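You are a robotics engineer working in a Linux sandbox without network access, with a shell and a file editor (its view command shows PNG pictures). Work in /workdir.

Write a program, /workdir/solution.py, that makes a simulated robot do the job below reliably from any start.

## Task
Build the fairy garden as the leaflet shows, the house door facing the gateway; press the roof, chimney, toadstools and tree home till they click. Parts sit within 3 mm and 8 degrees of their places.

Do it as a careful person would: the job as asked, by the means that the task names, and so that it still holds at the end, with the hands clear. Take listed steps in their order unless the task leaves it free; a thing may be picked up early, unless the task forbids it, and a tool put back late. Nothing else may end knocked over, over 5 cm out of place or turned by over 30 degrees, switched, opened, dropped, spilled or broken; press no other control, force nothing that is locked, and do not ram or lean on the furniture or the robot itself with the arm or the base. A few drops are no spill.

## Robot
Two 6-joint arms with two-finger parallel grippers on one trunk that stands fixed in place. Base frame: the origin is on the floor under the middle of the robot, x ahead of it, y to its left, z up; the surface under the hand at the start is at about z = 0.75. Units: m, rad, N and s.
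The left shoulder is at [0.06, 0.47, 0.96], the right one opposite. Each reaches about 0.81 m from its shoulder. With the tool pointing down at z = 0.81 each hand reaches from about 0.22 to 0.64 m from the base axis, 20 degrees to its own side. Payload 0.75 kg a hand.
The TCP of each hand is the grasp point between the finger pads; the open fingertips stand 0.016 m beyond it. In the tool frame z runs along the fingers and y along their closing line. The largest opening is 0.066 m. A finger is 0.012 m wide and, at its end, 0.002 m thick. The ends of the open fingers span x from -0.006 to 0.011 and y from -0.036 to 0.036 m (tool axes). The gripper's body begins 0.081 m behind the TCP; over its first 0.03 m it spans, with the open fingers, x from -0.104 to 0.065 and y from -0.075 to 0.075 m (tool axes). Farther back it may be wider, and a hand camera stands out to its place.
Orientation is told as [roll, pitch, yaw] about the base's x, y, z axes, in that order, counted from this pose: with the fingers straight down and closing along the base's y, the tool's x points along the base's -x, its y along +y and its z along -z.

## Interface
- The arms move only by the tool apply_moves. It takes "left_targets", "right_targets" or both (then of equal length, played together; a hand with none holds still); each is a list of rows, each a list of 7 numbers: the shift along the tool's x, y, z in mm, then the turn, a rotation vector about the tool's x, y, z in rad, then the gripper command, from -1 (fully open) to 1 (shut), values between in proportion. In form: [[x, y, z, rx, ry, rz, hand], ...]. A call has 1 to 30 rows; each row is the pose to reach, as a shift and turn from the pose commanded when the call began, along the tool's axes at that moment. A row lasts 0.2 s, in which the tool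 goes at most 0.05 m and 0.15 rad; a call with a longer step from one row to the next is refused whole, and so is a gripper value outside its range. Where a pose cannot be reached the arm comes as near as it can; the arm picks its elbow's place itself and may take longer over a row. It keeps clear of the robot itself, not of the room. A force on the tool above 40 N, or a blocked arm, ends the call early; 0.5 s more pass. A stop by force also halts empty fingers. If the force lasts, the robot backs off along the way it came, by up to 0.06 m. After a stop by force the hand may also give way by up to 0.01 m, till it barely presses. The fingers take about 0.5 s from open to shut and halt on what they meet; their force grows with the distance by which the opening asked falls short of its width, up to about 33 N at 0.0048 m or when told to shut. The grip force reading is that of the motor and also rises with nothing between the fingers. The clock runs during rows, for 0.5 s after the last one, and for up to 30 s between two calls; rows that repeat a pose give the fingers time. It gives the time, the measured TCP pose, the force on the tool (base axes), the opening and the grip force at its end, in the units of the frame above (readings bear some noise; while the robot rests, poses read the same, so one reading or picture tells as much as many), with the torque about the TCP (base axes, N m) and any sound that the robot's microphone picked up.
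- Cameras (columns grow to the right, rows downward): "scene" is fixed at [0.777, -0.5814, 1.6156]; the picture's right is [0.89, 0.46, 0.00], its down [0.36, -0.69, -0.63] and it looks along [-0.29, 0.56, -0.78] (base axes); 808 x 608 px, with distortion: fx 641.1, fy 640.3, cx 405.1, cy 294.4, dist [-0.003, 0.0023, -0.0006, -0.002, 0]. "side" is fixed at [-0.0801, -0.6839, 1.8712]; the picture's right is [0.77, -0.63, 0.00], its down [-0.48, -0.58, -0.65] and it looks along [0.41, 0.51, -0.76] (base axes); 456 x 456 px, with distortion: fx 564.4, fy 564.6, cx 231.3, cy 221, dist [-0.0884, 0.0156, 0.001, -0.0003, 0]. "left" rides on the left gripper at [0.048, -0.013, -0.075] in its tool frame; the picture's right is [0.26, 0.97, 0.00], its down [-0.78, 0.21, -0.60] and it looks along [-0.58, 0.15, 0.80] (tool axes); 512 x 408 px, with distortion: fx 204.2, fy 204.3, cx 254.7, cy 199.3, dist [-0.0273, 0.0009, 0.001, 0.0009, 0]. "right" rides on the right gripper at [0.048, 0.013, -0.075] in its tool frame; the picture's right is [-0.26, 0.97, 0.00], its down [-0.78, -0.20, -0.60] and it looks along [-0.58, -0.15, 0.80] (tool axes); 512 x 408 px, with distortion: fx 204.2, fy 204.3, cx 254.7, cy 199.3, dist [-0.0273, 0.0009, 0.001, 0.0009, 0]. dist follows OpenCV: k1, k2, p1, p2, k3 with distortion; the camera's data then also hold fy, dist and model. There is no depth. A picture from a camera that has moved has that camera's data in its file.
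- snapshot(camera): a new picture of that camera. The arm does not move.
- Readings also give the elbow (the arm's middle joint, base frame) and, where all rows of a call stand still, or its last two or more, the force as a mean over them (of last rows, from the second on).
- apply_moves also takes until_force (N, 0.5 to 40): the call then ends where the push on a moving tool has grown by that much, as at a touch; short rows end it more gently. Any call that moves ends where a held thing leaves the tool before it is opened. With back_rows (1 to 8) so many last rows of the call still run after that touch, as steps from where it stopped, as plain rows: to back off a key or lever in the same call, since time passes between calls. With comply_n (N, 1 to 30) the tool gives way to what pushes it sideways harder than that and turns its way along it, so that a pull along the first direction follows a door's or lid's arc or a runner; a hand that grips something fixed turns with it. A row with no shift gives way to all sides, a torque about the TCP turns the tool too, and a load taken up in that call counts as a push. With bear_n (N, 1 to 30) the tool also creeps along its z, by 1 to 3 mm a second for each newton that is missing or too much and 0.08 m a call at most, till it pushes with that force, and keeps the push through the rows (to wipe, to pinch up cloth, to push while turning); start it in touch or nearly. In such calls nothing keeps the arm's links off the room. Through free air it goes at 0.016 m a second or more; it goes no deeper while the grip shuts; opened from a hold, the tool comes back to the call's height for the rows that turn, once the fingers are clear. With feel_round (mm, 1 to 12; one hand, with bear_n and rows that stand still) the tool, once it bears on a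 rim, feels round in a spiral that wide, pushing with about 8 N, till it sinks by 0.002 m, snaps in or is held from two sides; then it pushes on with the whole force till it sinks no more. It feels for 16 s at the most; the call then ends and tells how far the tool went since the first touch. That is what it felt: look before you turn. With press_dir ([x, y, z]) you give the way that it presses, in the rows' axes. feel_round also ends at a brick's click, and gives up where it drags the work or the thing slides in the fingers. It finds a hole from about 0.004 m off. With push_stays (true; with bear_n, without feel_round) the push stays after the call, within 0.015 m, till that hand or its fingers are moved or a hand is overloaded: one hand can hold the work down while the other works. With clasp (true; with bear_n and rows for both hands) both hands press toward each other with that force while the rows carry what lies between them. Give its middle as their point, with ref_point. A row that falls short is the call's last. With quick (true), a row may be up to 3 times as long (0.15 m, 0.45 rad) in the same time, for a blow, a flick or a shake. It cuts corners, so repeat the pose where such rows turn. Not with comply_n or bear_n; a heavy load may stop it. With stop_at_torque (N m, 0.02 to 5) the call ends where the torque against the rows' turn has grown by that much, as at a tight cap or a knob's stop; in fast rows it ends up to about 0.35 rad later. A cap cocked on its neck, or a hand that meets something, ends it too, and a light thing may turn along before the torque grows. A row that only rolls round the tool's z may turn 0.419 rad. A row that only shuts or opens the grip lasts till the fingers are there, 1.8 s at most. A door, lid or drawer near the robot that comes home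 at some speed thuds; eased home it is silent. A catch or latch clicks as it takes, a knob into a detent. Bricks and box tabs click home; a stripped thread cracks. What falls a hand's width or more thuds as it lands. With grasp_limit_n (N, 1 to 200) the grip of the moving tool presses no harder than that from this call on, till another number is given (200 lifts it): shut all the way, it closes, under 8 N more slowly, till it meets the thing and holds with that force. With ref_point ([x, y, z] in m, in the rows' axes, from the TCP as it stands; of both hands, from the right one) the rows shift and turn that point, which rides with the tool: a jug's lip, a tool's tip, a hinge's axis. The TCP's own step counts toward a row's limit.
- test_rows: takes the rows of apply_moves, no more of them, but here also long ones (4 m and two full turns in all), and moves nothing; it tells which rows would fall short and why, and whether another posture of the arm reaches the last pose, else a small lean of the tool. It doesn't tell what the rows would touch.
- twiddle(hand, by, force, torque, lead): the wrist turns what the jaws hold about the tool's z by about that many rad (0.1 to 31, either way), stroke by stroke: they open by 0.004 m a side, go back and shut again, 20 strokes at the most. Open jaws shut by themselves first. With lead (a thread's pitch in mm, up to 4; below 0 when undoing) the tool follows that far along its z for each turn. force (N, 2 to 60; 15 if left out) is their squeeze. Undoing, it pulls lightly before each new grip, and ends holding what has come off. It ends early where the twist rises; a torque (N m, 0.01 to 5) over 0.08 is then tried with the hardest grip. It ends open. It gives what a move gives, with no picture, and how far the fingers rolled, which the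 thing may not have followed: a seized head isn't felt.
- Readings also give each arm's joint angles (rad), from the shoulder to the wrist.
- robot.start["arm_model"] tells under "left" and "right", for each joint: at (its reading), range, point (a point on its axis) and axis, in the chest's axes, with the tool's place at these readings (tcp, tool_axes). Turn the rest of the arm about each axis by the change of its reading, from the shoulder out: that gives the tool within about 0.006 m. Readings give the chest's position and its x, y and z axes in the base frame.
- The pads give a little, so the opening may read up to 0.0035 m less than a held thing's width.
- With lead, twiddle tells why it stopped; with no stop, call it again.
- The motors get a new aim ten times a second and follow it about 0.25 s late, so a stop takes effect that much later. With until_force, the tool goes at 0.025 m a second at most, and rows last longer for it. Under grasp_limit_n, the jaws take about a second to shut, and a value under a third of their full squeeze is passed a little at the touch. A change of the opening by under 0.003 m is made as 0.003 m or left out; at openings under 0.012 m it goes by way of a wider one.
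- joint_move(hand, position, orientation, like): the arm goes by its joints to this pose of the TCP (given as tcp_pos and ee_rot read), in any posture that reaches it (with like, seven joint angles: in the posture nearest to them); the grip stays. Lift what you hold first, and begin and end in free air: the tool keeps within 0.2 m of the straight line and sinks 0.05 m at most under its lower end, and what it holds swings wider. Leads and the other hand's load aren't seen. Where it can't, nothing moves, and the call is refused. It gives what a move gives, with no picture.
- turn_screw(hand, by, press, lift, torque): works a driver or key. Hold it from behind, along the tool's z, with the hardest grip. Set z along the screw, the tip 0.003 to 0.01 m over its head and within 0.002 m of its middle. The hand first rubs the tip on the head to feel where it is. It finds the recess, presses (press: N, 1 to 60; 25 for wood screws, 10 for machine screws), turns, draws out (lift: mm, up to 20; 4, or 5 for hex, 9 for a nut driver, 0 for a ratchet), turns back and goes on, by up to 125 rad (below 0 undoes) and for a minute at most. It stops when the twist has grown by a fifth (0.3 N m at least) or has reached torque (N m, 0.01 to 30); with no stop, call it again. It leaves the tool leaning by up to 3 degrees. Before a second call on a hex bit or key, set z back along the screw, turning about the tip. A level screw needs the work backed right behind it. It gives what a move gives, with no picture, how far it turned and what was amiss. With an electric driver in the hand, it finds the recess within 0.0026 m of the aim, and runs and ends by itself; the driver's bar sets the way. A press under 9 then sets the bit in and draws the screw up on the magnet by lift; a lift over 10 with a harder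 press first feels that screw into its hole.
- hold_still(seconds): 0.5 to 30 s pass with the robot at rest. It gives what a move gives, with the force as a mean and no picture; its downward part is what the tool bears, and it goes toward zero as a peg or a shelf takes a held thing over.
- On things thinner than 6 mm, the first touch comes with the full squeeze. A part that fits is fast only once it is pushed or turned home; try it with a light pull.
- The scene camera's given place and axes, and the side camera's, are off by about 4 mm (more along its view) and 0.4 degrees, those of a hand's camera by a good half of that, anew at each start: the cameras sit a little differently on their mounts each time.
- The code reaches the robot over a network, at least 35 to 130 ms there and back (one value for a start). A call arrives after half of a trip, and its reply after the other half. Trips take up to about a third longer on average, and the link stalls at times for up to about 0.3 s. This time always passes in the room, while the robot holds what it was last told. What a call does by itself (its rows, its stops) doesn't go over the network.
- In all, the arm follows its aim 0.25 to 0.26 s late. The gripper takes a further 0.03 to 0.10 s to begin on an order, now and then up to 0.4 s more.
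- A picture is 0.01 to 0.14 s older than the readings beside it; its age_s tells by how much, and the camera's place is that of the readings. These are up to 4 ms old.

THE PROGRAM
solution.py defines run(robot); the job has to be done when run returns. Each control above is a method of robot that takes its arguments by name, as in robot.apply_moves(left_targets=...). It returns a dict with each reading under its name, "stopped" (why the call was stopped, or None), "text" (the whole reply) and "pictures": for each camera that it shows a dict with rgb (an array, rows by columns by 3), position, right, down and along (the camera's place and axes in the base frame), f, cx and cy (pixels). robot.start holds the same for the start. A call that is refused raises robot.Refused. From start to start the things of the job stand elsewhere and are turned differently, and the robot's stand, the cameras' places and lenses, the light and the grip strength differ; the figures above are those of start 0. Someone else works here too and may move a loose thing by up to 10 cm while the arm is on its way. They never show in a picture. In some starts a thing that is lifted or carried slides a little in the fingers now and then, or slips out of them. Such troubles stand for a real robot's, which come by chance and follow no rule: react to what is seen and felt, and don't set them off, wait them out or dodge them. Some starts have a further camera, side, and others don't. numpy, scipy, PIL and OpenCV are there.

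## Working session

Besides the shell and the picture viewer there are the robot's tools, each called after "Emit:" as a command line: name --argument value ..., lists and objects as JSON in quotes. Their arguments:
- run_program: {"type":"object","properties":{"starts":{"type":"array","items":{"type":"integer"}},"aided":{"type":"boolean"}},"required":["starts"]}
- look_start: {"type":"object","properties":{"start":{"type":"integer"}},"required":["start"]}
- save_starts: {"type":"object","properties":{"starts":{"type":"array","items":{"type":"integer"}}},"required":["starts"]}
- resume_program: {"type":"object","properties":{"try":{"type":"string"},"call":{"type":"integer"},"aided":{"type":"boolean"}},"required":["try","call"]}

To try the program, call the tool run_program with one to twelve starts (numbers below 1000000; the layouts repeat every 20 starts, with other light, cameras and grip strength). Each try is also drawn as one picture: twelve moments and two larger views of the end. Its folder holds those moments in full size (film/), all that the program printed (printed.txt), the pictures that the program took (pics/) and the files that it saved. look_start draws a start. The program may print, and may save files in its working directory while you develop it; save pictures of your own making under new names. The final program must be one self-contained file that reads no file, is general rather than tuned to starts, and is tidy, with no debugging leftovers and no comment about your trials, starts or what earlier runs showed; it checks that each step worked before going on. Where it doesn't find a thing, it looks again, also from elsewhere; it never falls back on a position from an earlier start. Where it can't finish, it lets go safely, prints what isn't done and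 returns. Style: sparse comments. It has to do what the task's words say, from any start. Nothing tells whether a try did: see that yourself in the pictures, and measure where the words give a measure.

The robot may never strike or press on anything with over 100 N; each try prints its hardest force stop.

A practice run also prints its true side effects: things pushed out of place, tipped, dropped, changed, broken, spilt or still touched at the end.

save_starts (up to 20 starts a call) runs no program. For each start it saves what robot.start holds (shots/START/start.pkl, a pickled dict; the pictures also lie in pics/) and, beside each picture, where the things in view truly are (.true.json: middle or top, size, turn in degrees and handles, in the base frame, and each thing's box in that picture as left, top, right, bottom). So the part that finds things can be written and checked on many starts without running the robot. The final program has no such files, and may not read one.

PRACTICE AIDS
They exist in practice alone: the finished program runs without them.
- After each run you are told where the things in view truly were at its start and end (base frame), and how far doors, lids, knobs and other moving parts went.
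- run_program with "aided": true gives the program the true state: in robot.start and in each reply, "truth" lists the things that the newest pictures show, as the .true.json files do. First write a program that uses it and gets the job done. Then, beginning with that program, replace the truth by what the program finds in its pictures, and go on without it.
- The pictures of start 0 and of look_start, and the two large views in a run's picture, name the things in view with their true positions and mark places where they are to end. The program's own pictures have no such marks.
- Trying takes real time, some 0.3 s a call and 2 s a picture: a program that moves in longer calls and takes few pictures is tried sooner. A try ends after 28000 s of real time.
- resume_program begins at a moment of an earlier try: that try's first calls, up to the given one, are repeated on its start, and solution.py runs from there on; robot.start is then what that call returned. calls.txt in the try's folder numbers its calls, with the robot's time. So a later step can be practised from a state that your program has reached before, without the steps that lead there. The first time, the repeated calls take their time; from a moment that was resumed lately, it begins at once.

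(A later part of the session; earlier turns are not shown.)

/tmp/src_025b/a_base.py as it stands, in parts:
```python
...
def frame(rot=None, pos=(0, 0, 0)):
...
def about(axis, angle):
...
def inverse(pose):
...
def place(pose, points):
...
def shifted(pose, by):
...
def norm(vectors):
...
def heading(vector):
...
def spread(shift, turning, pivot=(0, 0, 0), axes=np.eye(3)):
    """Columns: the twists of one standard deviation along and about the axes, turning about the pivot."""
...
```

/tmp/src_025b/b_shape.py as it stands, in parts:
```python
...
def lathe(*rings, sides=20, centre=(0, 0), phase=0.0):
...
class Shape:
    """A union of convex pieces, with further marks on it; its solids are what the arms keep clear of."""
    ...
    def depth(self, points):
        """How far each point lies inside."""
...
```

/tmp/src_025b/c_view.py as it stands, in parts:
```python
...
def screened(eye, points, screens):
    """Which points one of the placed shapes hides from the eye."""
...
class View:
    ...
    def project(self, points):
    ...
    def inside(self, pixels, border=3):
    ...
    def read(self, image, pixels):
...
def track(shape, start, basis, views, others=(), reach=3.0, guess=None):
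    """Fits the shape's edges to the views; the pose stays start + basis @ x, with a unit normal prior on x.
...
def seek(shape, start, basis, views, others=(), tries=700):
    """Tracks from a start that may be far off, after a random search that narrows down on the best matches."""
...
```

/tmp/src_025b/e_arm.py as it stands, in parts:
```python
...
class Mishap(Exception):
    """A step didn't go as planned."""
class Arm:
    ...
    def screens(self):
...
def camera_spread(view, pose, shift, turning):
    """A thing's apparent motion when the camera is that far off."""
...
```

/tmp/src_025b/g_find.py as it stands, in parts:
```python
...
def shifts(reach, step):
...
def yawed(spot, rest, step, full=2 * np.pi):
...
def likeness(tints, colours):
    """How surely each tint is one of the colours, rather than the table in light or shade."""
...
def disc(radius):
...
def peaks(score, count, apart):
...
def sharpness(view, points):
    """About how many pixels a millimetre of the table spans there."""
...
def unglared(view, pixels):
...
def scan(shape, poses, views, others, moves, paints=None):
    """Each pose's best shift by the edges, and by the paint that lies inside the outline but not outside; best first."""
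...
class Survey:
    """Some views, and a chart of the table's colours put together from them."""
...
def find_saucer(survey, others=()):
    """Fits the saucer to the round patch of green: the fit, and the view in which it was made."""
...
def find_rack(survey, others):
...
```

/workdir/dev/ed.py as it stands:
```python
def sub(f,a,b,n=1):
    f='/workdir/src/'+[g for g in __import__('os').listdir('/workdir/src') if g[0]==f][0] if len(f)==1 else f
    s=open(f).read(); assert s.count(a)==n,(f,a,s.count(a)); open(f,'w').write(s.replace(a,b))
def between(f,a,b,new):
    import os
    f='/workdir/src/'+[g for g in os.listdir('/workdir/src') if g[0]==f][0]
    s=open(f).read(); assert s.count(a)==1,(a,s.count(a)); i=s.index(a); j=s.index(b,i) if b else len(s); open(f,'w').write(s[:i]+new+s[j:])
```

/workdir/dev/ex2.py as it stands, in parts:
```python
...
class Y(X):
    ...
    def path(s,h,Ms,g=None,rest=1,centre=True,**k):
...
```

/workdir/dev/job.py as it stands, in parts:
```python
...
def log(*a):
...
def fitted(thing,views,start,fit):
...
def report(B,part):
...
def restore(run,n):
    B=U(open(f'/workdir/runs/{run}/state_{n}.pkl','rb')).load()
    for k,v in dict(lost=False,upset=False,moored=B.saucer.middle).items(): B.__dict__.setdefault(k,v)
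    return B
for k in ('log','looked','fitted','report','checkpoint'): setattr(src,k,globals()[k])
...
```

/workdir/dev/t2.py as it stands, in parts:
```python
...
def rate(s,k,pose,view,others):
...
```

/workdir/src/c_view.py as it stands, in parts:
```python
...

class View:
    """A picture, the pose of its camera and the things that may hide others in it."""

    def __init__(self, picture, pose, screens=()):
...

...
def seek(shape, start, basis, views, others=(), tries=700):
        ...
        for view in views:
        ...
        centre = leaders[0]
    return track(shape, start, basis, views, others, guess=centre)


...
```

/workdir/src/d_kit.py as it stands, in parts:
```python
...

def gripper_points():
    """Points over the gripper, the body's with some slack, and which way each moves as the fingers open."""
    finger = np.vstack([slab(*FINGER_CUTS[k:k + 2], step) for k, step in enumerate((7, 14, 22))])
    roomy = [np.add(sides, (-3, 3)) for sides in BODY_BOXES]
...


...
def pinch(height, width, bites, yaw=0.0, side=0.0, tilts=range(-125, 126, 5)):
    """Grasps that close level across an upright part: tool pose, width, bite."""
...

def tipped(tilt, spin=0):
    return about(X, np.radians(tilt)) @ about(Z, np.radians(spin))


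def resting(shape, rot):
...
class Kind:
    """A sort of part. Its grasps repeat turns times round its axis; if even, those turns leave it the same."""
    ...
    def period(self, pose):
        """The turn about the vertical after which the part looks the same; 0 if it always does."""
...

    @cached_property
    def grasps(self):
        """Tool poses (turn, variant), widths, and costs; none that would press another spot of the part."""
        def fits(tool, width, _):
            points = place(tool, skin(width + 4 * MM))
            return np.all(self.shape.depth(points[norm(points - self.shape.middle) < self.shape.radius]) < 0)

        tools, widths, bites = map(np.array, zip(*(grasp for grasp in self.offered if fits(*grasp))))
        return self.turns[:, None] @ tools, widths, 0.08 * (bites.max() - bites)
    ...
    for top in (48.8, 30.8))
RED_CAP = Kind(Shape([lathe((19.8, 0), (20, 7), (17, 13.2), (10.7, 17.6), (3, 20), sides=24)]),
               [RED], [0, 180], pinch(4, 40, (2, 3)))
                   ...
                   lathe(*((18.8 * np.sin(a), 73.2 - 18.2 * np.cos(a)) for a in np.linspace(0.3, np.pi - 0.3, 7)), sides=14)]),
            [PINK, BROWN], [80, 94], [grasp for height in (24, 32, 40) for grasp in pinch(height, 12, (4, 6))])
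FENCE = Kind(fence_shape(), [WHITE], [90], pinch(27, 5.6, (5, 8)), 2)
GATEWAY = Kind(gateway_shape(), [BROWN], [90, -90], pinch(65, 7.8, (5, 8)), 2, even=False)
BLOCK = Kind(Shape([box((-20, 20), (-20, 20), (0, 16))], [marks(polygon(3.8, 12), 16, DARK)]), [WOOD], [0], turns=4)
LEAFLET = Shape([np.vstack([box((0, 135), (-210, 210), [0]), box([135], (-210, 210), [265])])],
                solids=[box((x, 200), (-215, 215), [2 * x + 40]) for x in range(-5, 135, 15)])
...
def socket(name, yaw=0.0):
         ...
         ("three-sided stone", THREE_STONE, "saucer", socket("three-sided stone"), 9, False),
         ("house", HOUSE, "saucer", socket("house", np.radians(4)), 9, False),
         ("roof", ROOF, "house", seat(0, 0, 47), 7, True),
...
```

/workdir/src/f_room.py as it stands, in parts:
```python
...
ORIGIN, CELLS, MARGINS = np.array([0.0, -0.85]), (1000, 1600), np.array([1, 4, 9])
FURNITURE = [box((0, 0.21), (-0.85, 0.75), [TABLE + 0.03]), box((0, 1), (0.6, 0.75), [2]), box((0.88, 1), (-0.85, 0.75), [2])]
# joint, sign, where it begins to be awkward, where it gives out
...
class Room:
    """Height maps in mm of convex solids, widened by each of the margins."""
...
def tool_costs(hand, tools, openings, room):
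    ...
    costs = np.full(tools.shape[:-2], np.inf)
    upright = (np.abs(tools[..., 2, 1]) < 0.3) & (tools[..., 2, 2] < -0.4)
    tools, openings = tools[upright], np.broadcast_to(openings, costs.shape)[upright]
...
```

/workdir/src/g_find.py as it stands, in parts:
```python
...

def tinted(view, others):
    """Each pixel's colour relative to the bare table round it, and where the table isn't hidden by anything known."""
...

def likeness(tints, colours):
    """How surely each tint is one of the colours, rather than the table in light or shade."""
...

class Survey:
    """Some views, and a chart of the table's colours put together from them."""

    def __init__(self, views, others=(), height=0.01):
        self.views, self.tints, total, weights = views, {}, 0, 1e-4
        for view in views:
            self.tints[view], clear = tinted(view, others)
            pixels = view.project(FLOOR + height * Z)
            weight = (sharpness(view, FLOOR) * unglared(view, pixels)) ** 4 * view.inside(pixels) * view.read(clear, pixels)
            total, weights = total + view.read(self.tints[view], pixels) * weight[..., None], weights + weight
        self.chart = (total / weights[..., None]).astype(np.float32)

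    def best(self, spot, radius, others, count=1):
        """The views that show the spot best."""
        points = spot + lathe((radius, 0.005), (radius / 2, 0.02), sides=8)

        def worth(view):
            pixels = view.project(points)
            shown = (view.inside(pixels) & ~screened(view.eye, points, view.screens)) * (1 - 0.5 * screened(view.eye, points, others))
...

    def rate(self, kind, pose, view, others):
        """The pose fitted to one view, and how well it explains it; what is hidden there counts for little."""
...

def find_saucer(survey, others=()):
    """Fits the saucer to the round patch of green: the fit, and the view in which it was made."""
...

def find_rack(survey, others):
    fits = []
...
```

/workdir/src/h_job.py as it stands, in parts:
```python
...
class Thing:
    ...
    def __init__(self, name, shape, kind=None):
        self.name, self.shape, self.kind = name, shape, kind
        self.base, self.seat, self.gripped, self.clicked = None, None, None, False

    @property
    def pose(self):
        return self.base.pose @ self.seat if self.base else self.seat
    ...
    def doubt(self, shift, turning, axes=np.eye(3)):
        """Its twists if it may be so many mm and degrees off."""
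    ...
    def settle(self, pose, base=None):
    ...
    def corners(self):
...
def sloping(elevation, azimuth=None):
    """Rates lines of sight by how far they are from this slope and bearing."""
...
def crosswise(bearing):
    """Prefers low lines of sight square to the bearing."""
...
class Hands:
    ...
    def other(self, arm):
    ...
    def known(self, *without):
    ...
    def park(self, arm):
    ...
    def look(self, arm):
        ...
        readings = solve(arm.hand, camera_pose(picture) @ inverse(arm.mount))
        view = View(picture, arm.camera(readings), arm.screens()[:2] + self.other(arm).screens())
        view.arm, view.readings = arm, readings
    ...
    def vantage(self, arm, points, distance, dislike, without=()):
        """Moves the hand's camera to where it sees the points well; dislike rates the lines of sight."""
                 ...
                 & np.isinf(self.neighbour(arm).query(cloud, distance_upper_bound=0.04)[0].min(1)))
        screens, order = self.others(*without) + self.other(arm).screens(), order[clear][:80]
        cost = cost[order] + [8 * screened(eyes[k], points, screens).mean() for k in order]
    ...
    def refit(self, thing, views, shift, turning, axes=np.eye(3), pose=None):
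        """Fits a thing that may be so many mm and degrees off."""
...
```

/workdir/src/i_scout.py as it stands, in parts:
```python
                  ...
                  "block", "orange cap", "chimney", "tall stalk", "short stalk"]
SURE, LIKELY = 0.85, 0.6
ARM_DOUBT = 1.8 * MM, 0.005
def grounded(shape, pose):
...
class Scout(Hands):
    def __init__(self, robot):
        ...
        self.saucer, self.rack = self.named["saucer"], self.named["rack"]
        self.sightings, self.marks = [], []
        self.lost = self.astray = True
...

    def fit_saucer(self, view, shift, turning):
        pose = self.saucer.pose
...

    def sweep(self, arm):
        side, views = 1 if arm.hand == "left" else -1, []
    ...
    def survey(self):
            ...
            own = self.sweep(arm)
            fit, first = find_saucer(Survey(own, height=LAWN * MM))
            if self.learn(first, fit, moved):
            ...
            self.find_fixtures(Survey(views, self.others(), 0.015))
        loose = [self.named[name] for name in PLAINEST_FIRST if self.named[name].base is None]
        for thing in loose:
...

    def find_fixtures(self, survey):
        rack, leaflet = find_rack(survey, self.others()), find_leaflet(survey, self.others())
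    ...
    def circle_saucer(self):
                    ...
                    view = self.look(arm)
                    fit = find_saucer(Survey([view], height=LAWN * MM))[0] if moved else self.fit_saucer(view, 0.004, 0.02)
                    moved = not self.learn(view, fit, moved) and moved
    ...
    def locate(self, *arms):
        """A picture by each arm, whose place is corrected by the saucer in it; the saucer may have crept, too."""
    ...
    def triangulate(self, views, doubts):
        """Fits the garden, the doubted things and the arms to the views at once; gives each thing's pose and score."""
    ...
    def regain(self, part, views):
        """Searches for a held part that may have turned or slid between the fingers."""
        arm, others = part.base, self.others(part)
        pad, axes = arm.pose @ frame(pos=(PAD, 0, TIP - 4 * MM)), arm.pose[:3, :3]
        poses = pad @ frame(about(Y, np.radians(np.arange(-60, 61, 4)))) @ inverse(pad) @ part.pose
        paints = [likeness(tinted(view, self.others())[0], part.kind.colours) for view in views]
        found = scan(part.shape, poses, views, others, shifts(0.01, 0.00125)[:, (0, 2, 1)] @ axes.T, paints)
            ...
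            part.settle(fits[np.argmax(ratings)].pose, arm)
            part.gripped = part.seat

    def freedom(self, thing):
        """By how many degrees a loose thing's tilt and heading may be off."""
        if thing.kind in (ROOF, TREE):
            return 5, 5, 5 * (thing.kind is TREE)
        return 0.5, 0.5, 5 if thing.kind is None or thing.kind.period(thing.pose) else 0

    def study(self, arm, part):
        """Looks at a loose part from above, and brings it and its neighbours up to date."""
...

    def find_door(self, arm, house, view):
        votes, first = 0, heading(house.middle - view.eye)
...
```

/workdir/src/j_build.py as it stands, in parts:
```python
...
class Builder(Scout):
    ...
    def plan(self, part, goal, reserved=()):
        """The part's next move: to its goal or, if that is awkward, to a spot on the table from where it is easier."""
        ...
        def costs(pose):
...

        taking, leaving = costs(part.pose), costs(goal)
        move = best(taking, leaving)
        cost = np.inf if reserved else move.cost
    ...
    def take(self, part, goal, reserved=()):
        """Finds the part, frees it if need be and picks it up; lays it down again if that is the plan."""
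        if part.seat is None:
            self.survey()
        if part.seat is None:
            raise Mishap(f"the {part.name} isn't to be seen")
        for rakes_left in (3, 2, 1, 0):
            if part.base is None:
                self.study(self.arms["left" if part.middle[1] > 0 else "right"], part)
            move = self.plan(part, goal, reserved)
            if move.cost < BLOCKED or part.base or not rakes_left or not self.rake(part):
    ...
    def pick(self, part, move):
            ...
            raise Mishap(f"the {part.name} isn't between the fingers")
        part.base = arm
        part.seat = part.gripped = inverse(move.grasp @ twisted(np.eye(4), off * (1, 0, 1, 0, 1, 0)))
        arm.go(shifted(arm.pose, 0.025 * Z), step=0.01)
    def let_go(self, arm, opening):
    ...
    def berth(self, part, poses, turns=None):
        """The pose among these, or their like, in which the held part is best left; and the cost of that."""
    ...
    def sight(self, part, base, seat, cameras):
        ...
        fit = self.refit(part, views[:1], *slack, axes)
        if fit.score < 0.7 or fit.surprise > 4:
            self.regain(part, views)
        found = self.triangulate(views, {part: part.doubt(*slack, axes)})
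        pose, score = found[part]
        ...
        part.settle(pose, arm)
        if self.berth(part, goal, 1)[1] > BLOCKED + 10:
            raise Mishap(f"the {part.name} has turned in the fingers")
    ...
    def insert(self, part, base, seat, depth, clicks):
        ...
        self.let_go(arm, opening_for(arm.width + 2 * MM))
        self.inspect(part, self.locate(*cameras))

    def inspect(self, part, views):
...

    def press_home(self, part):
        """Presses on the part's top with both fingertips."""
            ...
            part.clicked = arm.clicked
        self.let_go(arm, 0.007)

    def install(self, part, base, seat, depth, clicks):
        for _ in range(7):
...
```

```bash
cd /workdir; cp -r src /tmp/src_027
python - <<'E'
import sys; sys.path.insert(0,'dev')
from ed import *
# ---- group, seek
sub('c','''class View:
''','''class Group:
    """Placed shapes that move as one; the first counts most."""

    def __init__(self, members):
        self.members, self.detail = members, members[0][0].detail

    def outline(self, eye, step, most):
        found = []
        for k, (shape, pose) in enumerate(self.members):
            points, along, out, *flags = shape.outline(place(inverse(pose), eye)[0], step, most // 20 if k else most)
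            points = place(pose, points)
            shown = ~screened(eye, points, self.members[:k] + self.members[k + 1:])
            found.append([a[shown] for a in (points, along @ pose[:3, :3].T, out @ pose[:3, :3].T, *flags)])
        return [np.concatenate(column) for column in zip(*found)]


class View:
''')
sub('c','''    return track(shape, start, basis, views, others, guess=centre)
''','''    fit = track(shape, start, basis, views, others, guess=centre)
    return fit if fit.score > 0.65 else max(fit, track(shape, start, basis, views, others), key=lambda fit: fit.score)
''')
# ---- plate
sub('f','FURNITURE = [box((0, 0.21), (-0.85, 0.75), [TABLE + 0.03]), box(','FURNITURE = [box((0, 0.187), (-0.85, 0.75), [TABLE + 0.085]), box(')
sub('d','''

def gripper_points():''','''PLATE = Shape([box((-200, 180), (-650, 650), (750, 830))]), np.eye(4)


def gripper_points():''')
sub('h','arm.screens()[:2] + self.other(arm).screens())','arm.screens()[:2] + self.other(arm).screens() + [PLATE])')
sub('h','self.others(*without) + self.other(arm).screens(), order','self.others(*without) + self.other(arm).screens() + [PLATE], order')
sub('f','(np.abs(tools[..., 2, 1]) < 0.3)','(np.abs(tools[..., 2, 1]) < 0.48)')
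# ---- kit
sub('d','''def tipped(tilt''','''def round_about(height, width, bite):
    """Grasps from all sides of a ball."""
    return [(frame(about(X, np.radians(slope)), Z * height * MM) @ tool, width, bite - 20)
            for slope in (-50, -35, 0, 35, 50) for tool, width, _ in pinch(0, width, [bite], tilts=range(0, 360, 15))]


def tipped(tilt''')
sub('d','for grasp in pinch(height, 12, (4, 6))])','for grasp in pinch(height, 12, (4, 6))]\n            + round_about(73.2, 37.6, 3))')
sub('d','pinch(27, 5.6, (5, 8)), 2)','pinch(27, 5.6, (5, 8)) + pinch(22, 48.6, (-2.5, 0, 2), 90), 2)')
sub('d','pinch(65, 7.8, (5, 8)), 2, even=False)','pinch(65, 7.8, (5, 8)) + pinch(36, 57.8, (-2, 0, 2.5), 90), 2, even=False)')
sub('d','''LEAFLET = Shape(''','''# under the roof, the block's corners reach as far out as the roof's rim
PEDESTAL = Shape([box((-20, 20), (-20, 20), (0, 16))], solids=[box((-24.5, 24.5), (-24.5, 24.5), [24])])
LEAFLET = Shape(''')
sub('d','socket("house", np.radians(4))','socket("house", np.radians(5))')
sub('d','''    @cached_property
    def grasps(self):''','''    @cached_property
    def postures(self):
        """Ways in which the part may lie when it leans on something."""
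        spins = [0] if self.round else np.arange(0, 360 / len(self.turns) if self.even else 180, 45)
        return [resting(self.shape, tipped(tilt, spin)) for tilt, spin in product(range(0, 181, 18), spins)]

    @cached_property
    def grasps(self):''')
# ---- finding
between('g','def tinted(view, others):','def likeness(','''def bare(view, others):
    """Where, in every fourth row and column of the picture, nothing known hides the table."""
    size = view.image[2::4, 2::4].shape[:2]
    ground = view.ground(np.argwhere(np.ones(size))[:, ::-1] * 4 + 1.5, TABLE)
    hidden = [screened(view.eye, ground, screens).reshape(size) for screens in (view.screens, others)]
    return (np.all((ground >= FLOOR[0, 0] - 0.01) & (ground <= FLOOR[-1, -1] + 0.01), 1).reshape(size)
            & (cv2.dilate(hidden[0].astype(np.uint8), np.ones((5, 5))) == 0) & ~hidden[1])


def tinted(view, clear):
    """Each pixel's colour relative to the bare table round it."""
    logs = np.log(cv2.GaussianBlur(view.image, (0, 0), 0.7) + 6) @ CHROMA.T
    coarse = logs[2::4, 2::4]
    table = np.median(coarse[clear], 0) if clear.any() else coarse.mean((0, 1))
    for sigma in (20, 12, 7):
        weight = (clear * np.exp(-0.5 * norm((coarse - table) / (0.04 * sigma, 0.07, 0.1)) ** 2))[..., None]
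        sums = cv2.GaussianBlur(np.dstack([coarse * weight, weight]).astype(np.float32), (0, 0), sigma)
        table = (sums[..., :3] + 0.01 * table) / (sums[..., 3:] + 0.01)
    return logs - cv2.resize(table.astype(np.float32), logs.shape[1::-1])


''')
between('g','class Survey:','    def best(self','''class Survey:
    """Some views, and a chart of the colours on the table, and on the supports that stand on it, put together from them."""

    def __init__(self, views, others=(), height=0.01, supports=()):
        self.views, self.tints, self.floor, total, weights = views, {}, FLOOR, 0, 1e-4
        if supports:
            tops = Room([place(pose, shape.solids[0]) for shape, pose in supports]).sunk(FLOOR)
            self.floor = FLOOR + tops[..., :1] * MM * Z
        for view in views:
            clear = bare(view, others)
            self.tints[view] = tinted(view, clear & bare(view, supports) if supports else clear)
            pixels = view.project(self.floor + height * Z)
            clear = view.read(cv2.resize(np.float32(clear), view.image.shape[1::-1]) > 0.5, pixels)
            weight = (sharpness(view, FLOOR) * unglared(view, pixels)) ** 4 * view.inside(pixels) * clear
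            total, weights = total + view.read(self.tints[view], pixels) * weight[..., None], weights + weight
        self.chart = (total / weights[..., None]).astype(np.float32)

''')
between('g','    def rate(self, kind, pose, view, others):','def find_saucer(','''    def rate(self, kind, pose, view, others, reach):
        """The pose fitted to one view, and how well it explains it; what is hidden there counts for little."""
        shape, paints = kind.shape, [likeness(self.tints[view], kind.colours)]
        basis = spread((0.002, 0.002, 0.001), (0.02, 0.02, 0.1 if kind.period(pose) else 0), shape.middle @ pose[:3, :3].T)
        fit = track(shape, scan(shape, [pose], [view], others, shifts(reach, 0.002), paints)[0][1], basis, [view], others)
        score = scan(shape, [fit.pose], [view], others, shifts(0.001, 0.001), paints)[0][0]
        shown = min(1, fit.count / max(1, len(shape.outline(place(inverse(pose), view.eye)[0], 2 / view.focal[0], shape.detail)[0])))
        return fit.pose, shown * (score + fit.score) + (1 - shown) * 0.5

    def blobs(self, kind, others, count):
        """Spots where the kind's colours stand out, and how much of them there is round about."""
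        thick, reach = np.sort(np.ptp(kind.shape.corners, axis=0))[1] / 2, kind.shape.radius + 0.008
        evidence = self.evidence(kind.colours, others)
        inner, near, far = (cv2.filter2D(evidence, -1, disc(radius)) for radius in (thick, reach, reach + 0.012))
        share = (reach / (reach + 0.012)) ** 2
        around = (far - share * near) / (1 - share)
        score = (inner - 1.5 * around) * (FLOOR[..., 1] > -0.52)
        return [(self.floor[cell], around[cell]) for cell in peaks(score, count, max(0.025, 1.2 * thick))]

    def find(self, kind, others, count=5, askew=False, also=()):
        """For a few spots, the best pose there of a part of this kind, at rest or else askew, with its rating; best first."""
        shape, found = kind.shape, []
        step, moves = min(0.26, 0.006 / shape.radius), shifts(min(shape.radius * 0.7, 0.03), 0.002)
        for spot, around in self.blobs(kind, others, count) + [(self.floor[norm(FLOOR - spot) == norm(FLOOR - spot).min()][0], 0)
                                                               for spot in also]:
            views, options = self.best(spot, shape.radius, others, 2 + askew), []
            paints = [likeness(self.tints[views[0]], kind.colours)]
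            first, *scans = (scan(shape, yawed(spot, rest, step, kind.period(rest) or step), views[:1], others, moves, paints)
                             for rest in kind.rests + (kind.postures if askew else []))
            for _, pose in first[:3] + sorted((each[0] for each in scans), key=lambda option: -option[0])[:6]:
                if askew:
                    pose = seek(shape, pose, spread(4 * MM, 0.13, pose[:3, :3] @ shape.middle), views, others).pose
                rated = [self.rate(kind, pose, view, others, 0.008 * (view is not views[0] or askew)) for view in views]
                pose = pose if askew else rated[0][0]
                sunk = max((other.depth(place(inverse(at) @ pose, shape.corners)).max() for other, at in others), default=0)
                upset = abs(pose[2, 2] - kind.rests[0][2, 2]) > 0.5 and not askew
                rating = np.average([rating for _, rating in rated], weights=(2, 1, 1)[:len(rated)])
                options.append((rating - np.clip(sunk / MM - 5, 0, 10) / 10 - 0.2 * upset - max(around - 0.05, 0), pose))
            found.append(max(options, key=lambda option: option[0]))
        return sorted(found, key=lambda option: -option[0])


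''')
between('g','def find_saucer(','def find_rack(','''def find_saucer(views, garden):
    """Fits the garden to the round patch of green: the fit, and the view in which it was made."""
    survey = Survey(views, height=LAWN * MM)
    for cell in peaks(cv2.filter2D(likeness(survey.chart, [GRASS]), -1, disc(0.12)) * (FLOOR[..., 0] < 0.72), 1, 0):
        view, = survey.best(FLOOR[cell], 0.1, ())
        found = scan(garden, yawed(FLOOR[cell], np.eye(4), 0.07), [view], (), shifts(0.03, 0.003))
        basis = spread((0.004, 0.004, 0.006), (0.04, 0.04, 0.03), LAWN * MM * Z)
        return max((seek(garden, pose, basis, [view]) for _, pose in found[:5]), key=lambda fit: fit.score), view
    return None, None


''')
# ---- scout
sub('h','''self.base, self.seat, self.gripped, self.clicked = None, None, None, False''','''self.base = self.seat = self.gripped = None
        self.clicked = self.askew = False
        self.ends = 0.0''')
sub('h','''    @property
    def middle(self):''','''    def reversed(self, pose):
        """The pose with a stalk's two ends swapped."""
        return pose @ frame(about(X, np.pi), 2 * self.shape.pieces[1].mean(0))

    @property
    def middle(self):''')
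sub('i','SURE, LIKELY = 0.85, 0.6','PLAIN, SURE, LIKELY = 1.15, 0.85, 0.6')
sub('i','''        self.sightings, self.marks = [], []''','''        self.sightings, self.marks, self.overview = [], [], []''')
between('i','    def fit_saucer(','    def sweep(','''    def garden(self):
        """The saucer with the parts that sit in it."""
        return Group([(SAUCER, np.eye(4))] + [(thing.shape, inverse(self.saucer.pose) @ thing.pose)
                                              for thing in self.known(self.saucer) if thing.root is self.saucer])

    def fit_saucer(self, view, shift, turning):
        pose, others = self.saucer.pose, self.others(*(thing for thing in self.things if thing.root is self.saucer))
        fit = seek(self.garden(), pose, camera_spread(view, pose, shift, turning), [view], others)
        fitted(self.saucer, [view], pose, fit)  # dev
        return fit

''')
sub('i','find_saucer(Survey(own, height=LAWN * MM))','find_saucer(own, self.garden())')
sub('i','find_saucer(Survey([view], height=LAWN * MM))[0]','find_saucer([view], self.garden())[0]')
between('i','''        loose = [self.named[name] for name in PLAINEST_FIRST''','''    def find_fixtures(''','''        self.overview, self.lost, self.astray = views, False, False
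        self.find_loose()

    def find_loose(self):
        """Finds the parts that lie on the table, and takes a closer look where there is doubt."""
        loose, doubtful = [self.named[name] for name in PLAINEST_FIRST if self.named[name].base is None], []
        for thing in loose:
            thing.settle(None)
        survey = Survey(self.overview, self.others())
        for thing in loose:
            leads = [(rating, pose) for rating, pose in survey.find(thing.kind, self.others()) if rating > LIKELY]
            for rating, pose in leads[:1]:
                log("found", thing.name, rating, pose[:3, 3] / MM, np.degrees(np.arccos(pose[2, 2])), *(r for r, _ in leads[1:2]))  # dev
                thing.askew = False
                if thing.kind is not BLOCK or rating > SURE:
                    thing.settle(grounded(thing.shape, pose))
                if thing.kind is not BLOCK and (rating < SURE or rating < PLAIN and len(leads) > 1 and rating < leads[1][0] + 0.25):
                    doubtful.append((thing, leads))
        block, roof = self.named["block"], self.named["roof"]
        if block.seat is None and roof.seat is not None and roof.base is None:
            block.settle(frame(pos=np.r_[roof.middle[:2], TABLE]))
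        for thing, leads in doubtful:
            self.follow_up(thing, leads)

    def follow_up(self, part, leads):
        for rating, pose in leads[:3]:
            part.settle(pose)
            if rating > LIKELY and self.study(part):
                return
        part.settle(None)

    def rummage(self, part, views, count, also=()):
        """Leads to a part that may lean on something, or lie on the lawn or the rack."""
        others = self.others(part, self.saucer, self.rack)
        survey = Survey(views, others, supports=[(thing.shape, thing.pose) for thing in (self.saucer, self.rack)])
        leads = survey.find(part.kind, others, count, True, also)
        log("rummage", part.name, *(x for r, p in leads[:3] for x in (r, place(p, part.shape.middle)[0] / MM, np.degrees(np.arccos(p[2, 2])))))  # dev
        return leads

    def search(self, part):
        """Looks everywhere for a part that has gone astray."""
        self.survey()
        if part.seat is None:
            self.follow_up(part, self.rummage(part, self.overview, 6))
        if part.seat is None:
            raise Mishap(f"the {part.name} isn't to be seen")

''')
sub('i','likeness(tinted(view, self.others())[0], part.kind.colours)','likeness(tinted(view, bare(view, self.others())), part.kind.colours)')
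sub('i','''            part.gripped = part.seat
''','''            part.gripped = part.seat
        return part.gripped is not before
''')
sub('i','''        arm, others = part.base, self.others(part)
        pad''','''        arm, others, before = part.base, self.others(part), part.gripped
        pad''')
sub('i','''        if thing.kind in (ROOF, TREE):
            return 5, 5, 5 * (thing.kind is TREE)''','''        if thing.kind in (ROOF, TREE) or thing.askew:
            return 5, 5, 5 * (thing.kind is not ROOF)''')
between('i','    def study(self, arm, part):','    def find_door(','''    def study(self, part):
        """Looks closely at a loose part, from more sides if need be, and brings it and its neighbours up to date."""
        arm, views, best = self.arms["left" if part.middle[1] > 0 else "right"], [], (0, None, None)
        bearing, before = heading(part.middle - SHOULDER[arm.hand]), part.pose
        self.park(self.other(arm))
        for distance, elevation, azimuth in ((0.14, 1.2, None), (0.21, 1.3, None), (0.15, 0.85, bearing + 1), (0.15, 0.85, bearing - 1)):
            if best[0] > PLAIN or not self.vantage(arm, part.corners[::3], distance, sloping(elevation, azimuth), [part]):
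                continue
            view, others = self.look(arm), self.others(part)
            views.append(view)
            self.refresh_around(part, view)
            found = [(rating, norm(place(pose, part.shape.middle)[0] - part.middle) > 0.025, pose)
                     for rating, pose in Survey([view], others).find(part.kind, others, 3)]
            log("study", part.name, *(f"{r:.2f}/{norm(place(p, part.shape.middle)[0] - part.middle) / MM:.0f}" for r, _, p in found[:5]))  # dev
            rating, moved, pose = max(found, key=lambda option: option[0] - 0.25 * option[1], default=(0, False, None))
            if rating - 0.25 * moved > max(SURE, best[0]):
                part.settle(pose)
                best = (SURE if moved else rating), pose, view
        leads = self.rummage(part, views, 2, [part.middle]) if views and best[0] < PLAIN else []
        part.askew = bool(leads) and leads[0][0] > max(SURE, best[0] + 0.12)
        if not part.askew and best[0] < SURE:
            part.settle(None)
            return False
        part.settle(leads[0][1] if part.askew else best[1])
        self.examine(arm, part, views[-1] if part.askew else best[2], before)
        return True

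    def refresh_around(self, part, view):
        for thing in self.known(part):
            near = norm((thing.middle - part.middle)[:2]) < thing.shape.radius + 0.08
            if near and thing.base is None and not thing.askew and (thing.kind or thing is self.rack):
                fit = self.refit(thing, [view], (5, 5, 1.5), (0.5, 0.5, self.freedom(thing)[2] if thing.kind else 1))
                if fit.score > 0.55 and fit.count > 30:
                    thing.settle(grounded(thing.shape, fit.pose))

    def examine(self, arm, part, view, before):
        """Fits a part closely, and finds out what doesn't show at a glance: a stalk's ends, the door, what the roof stands on."""
        if not part.askew:
            part.settle(self.refit(part, [view], (2, 2, 2), self.freedom(part)).pose)
            sight, lift = part.middle - view.eye, part.corners[:, 2].min() - TABLE
            part.settle(shifted(part.pose, -lift * sight / sight[2]))
        if part.kind in STALKS:
            along = part.pose[:3, 2] @ before[:3, 2]
            part.ends *= np.sign(along) * (abs(along) > 0.9)
            self.tell_ends(part, [view])
            for aside in (1.57, -1.57, 0.8):
                dislike = sloping(0.9, heading(part.pose[:3, 2]) + aside)
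                if part.ends < 0.1 and self.vantage(arm, part.corners[::3], 0.115, dislike, [part]):
                    self.tell_ends(part, [self.look(arm)])
        elif part.kind is HOUSE:
            self.find_door(arm, part, view)
        elif part.kind is ROOF:
            self.find_pedestal(arm, part)

    def tell_ends(self, stalk, views):
        """Adds to the evidence on which end is the foot; true if that has changed."""
        for view in views:
            fit = self.refit(stalk, [view], (2, 2, 2), (2, 2, 3))
            fits = [self.refit(stalk, [view], (0.5, 0.5, 0.5), (1, 1, 1), pose=pose) for pose in (fit.pose, stalk.reversed(fit.pose))]
            stalk.ends += (fits[0].score - fits[1].score) * (fit.count > 40)
            log("  ends", stalk.ends, *(fit.score for fit in fits))  # dev
        swapped, stalk.ends = stalk.ends < 0, abs(stalk.ends)
        if swapped:
            stalk.settle(stalk.reversed(stalk.pose), stalk.base)
        return swapped

    def find_pedestal(self, arm, roof):
        """If the roof may stand on its block, looks under it for the way that the block is turned."""
        block = self.named["block"]
        if block.seat is None or norm((block.middle - roof.middle)[:2]) < 0.02:
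            foot = roof.pose[:3, 3] * (1, 1, 0) + TABLE * Z
            if self.vantage(arm, foot + lathe((0.02, 0.008), sides=6), 0.14, sloping(0.4), [roof, block]):
                view = self.look(arm)
                seen = self.refit(roof, [view], (3, 3, 7), (1, 1, 0)).pose
                others = self.others(roof, block) + [(roof.shape, seen)]
                paints = [likeness(tinted(view, bare(view, others)), BLOCK.colours)]
                poses = yawed(seen[:3, 3], frame(pos=-9 * MM * Z), 0.06, np.pi / 2)
                score, pose = scan(PEDESTAL, poses, [view], others, shifts(0.002, 0.001), paints)[0]
                log("pedestal", score, np.degrees(heading(pose[:3, 0])), seen[:3, 3] / MM, foot / MM)  # dev
                if score > 0.25:
                    block.shape = PEDESTAL
                    block.settle(frame(pose[:3, :3], foot))
                    roof.settle(frame(pos=foot + 9 * MM * Z))

''')
sub('d','''RED_CAP = Kind(''','''STALKS = TALL_STALK, SHORT_STALK
RED_CAP = Kind(''')
# ---- builder
sub('j','''        taking, leaving = costs(part.pose), costs(goal)
''','''        taking = costs(part.pose)
        leaving = {hand: np.where(kind.grasps[2] < 1.5, cost, np.inf) for hand, cost in costs(goal).items()}
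''')
between('j','''        if part.seat is None:
            self.survey()''','''            move = self.plan(part, goal, reserved)''','''        if part.seat is None:
            self.search(part)
        for rakes_left in (4, 3, 2, 1, 0):
            if part.base is None and not self.study(part):
                raise Mishap(f"the {part.name} isn't where it was")
''')
sub('j','''        part.base = arm
''','''        part.base, part.askew = arm, False
''')
between('j','''        if fit.score < 0.7 or fit.surprise > 4:''','''        found = self.triangulate(views, {part: part.doubt(*slack''','''        turned = (fit.score < 0.7 or fit.surprise > 4) and self.regain(part, views)
        if part.kind in STALKS and part.ends < 0.3 and self.tell_ends(part, views):
            part.gripped, turned = part.seat, True
''')
sub('j','if self.berth(part, goal, 1)[1] > BLOCKED + 10:','if turned and self.berth(part, goal, 1)[1] > BLOCKED + 10:')
between('j','''        self.inspect(part, self.locate(*cameras))
''','''    def press_home(''','''        self.check(part, clicks, cameras)

    def inspect(self, part, views):
        """The fitted part's true pose, and how well it shows there."""
        pose, score = self.triangulate(views, {part: part.doubt((1, 1, 2), (1.5, 1.5, 3))})[part]
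        log("  left", part.clicked, round(score, 2), gap(part.pose, pose) / MM, report(self, part))  # dev
        return pose, score

    def check(self, part, clicks, cameras=()):
        """Makes sure that the part sits in its place, by a second look if need be; if not, it counts as loose again."""
        limits = np.array([3.5 * MM, 8 * MM, 0.15, np.inf] if clicks else [2.5 * MM, 2.5 * MM, 0.09, 0.055 if part.kind is HOUSE else 0.1])
        for second in (False, True):
            if second or not cameras:
                cameras, bearing = [], heading(part.middle - SHOULDER["left"]) - 0.5 * second
                for arm in self.arms.values():
                    dislike = crosswise(bearing) if cameras else sloping(0.75, bearing)
                    cameras += [arm] * self.vantage(arm, part.corners[::3], 0.15, dislike, [part])
            pose, score = self.inspect(part, self.locate(*cameras))
            shift, turning = place(pose, part.shape.middle)[0] - part.middle, gap(part.pose, pose)[3:]
            if score > 0.55 and np.all((norm(shift[:2]), shift[2], norm(turning[:2]), abs(turning[2]) * (not part.kind.round)) < limits):
                return
        part.settle(pose)
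        part.clicked, part.askew = False, True
        raise Mishap(f"the {part.name} doesn't sit right")

''')
sub('j','''        self.let_go(arm, 0.007)
''','''        self.let_go(arm, 0.007)
        self.check(part, True, [arm])
''')
sub('dev/job.py','''    return B''','''    B.__dict__.setdefault('overview',[])
    for t in B.things: t.__dict__.setdefault('askew',False); t.__dict__.setdefault('ends',0.0)
    return B''')
E
grep -n "grasps\[2\]\|0.08 \* " src/*.py; export OMP_NUM_THREADS=1 OPENBLAS_NUM_THREADS=1; python - <<'E'
import sys; sys.path.insert(0,'dev')
from src import *
for k in (TREE,FENCE,GATEWAY,CHIMNEY,TALL_STALK): print(k.grasps[0].shape,np.unique(k.grasps[2].round(2),return_counts=True))
E
```

```text
src/d_kit.py:155:        return self.turns[:, None] @ tools, widths, 0.08 * (bites.max() - bites)
src/j_build.py:47:        leaving = {hand: np.where(kind.grasps[2] < 1.5, cost, np.inf) for hand, cost in costs(goal).items()}Traceback (most recent call last):
  File "<stdin>", line 2, in <module>
  File "/workdir/dev/src.py", line 3, in <module>
    for _f in sorted(glob.glob('/workdir/src/[a-z]_*.py')): exec(compile(open(_f).read(),_f,'exec'))
                                                            ~~~~^^^^^^^^^^^^^^^^^^^^^^^^^^^^^^^^^^^^
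  File "/workdir/src/d_kit.py", line 191, in <module>
    + round_about(73.2, 37.6, 3))
      ~~~~~~~~~~~^^^^^^^^^^^^^^^
  File "/workdir/src/d_kit.py", line 107, in round_about
    for slope in (-50, -35, 0, 35, 50) for tool, width, _ in pinch(0, width, [bite], tilts=range(0, 360, 15))]
                                                                      ^^^^^
UnboundLocalError: cannot access local variable 'width' where it is not associated with a value
```

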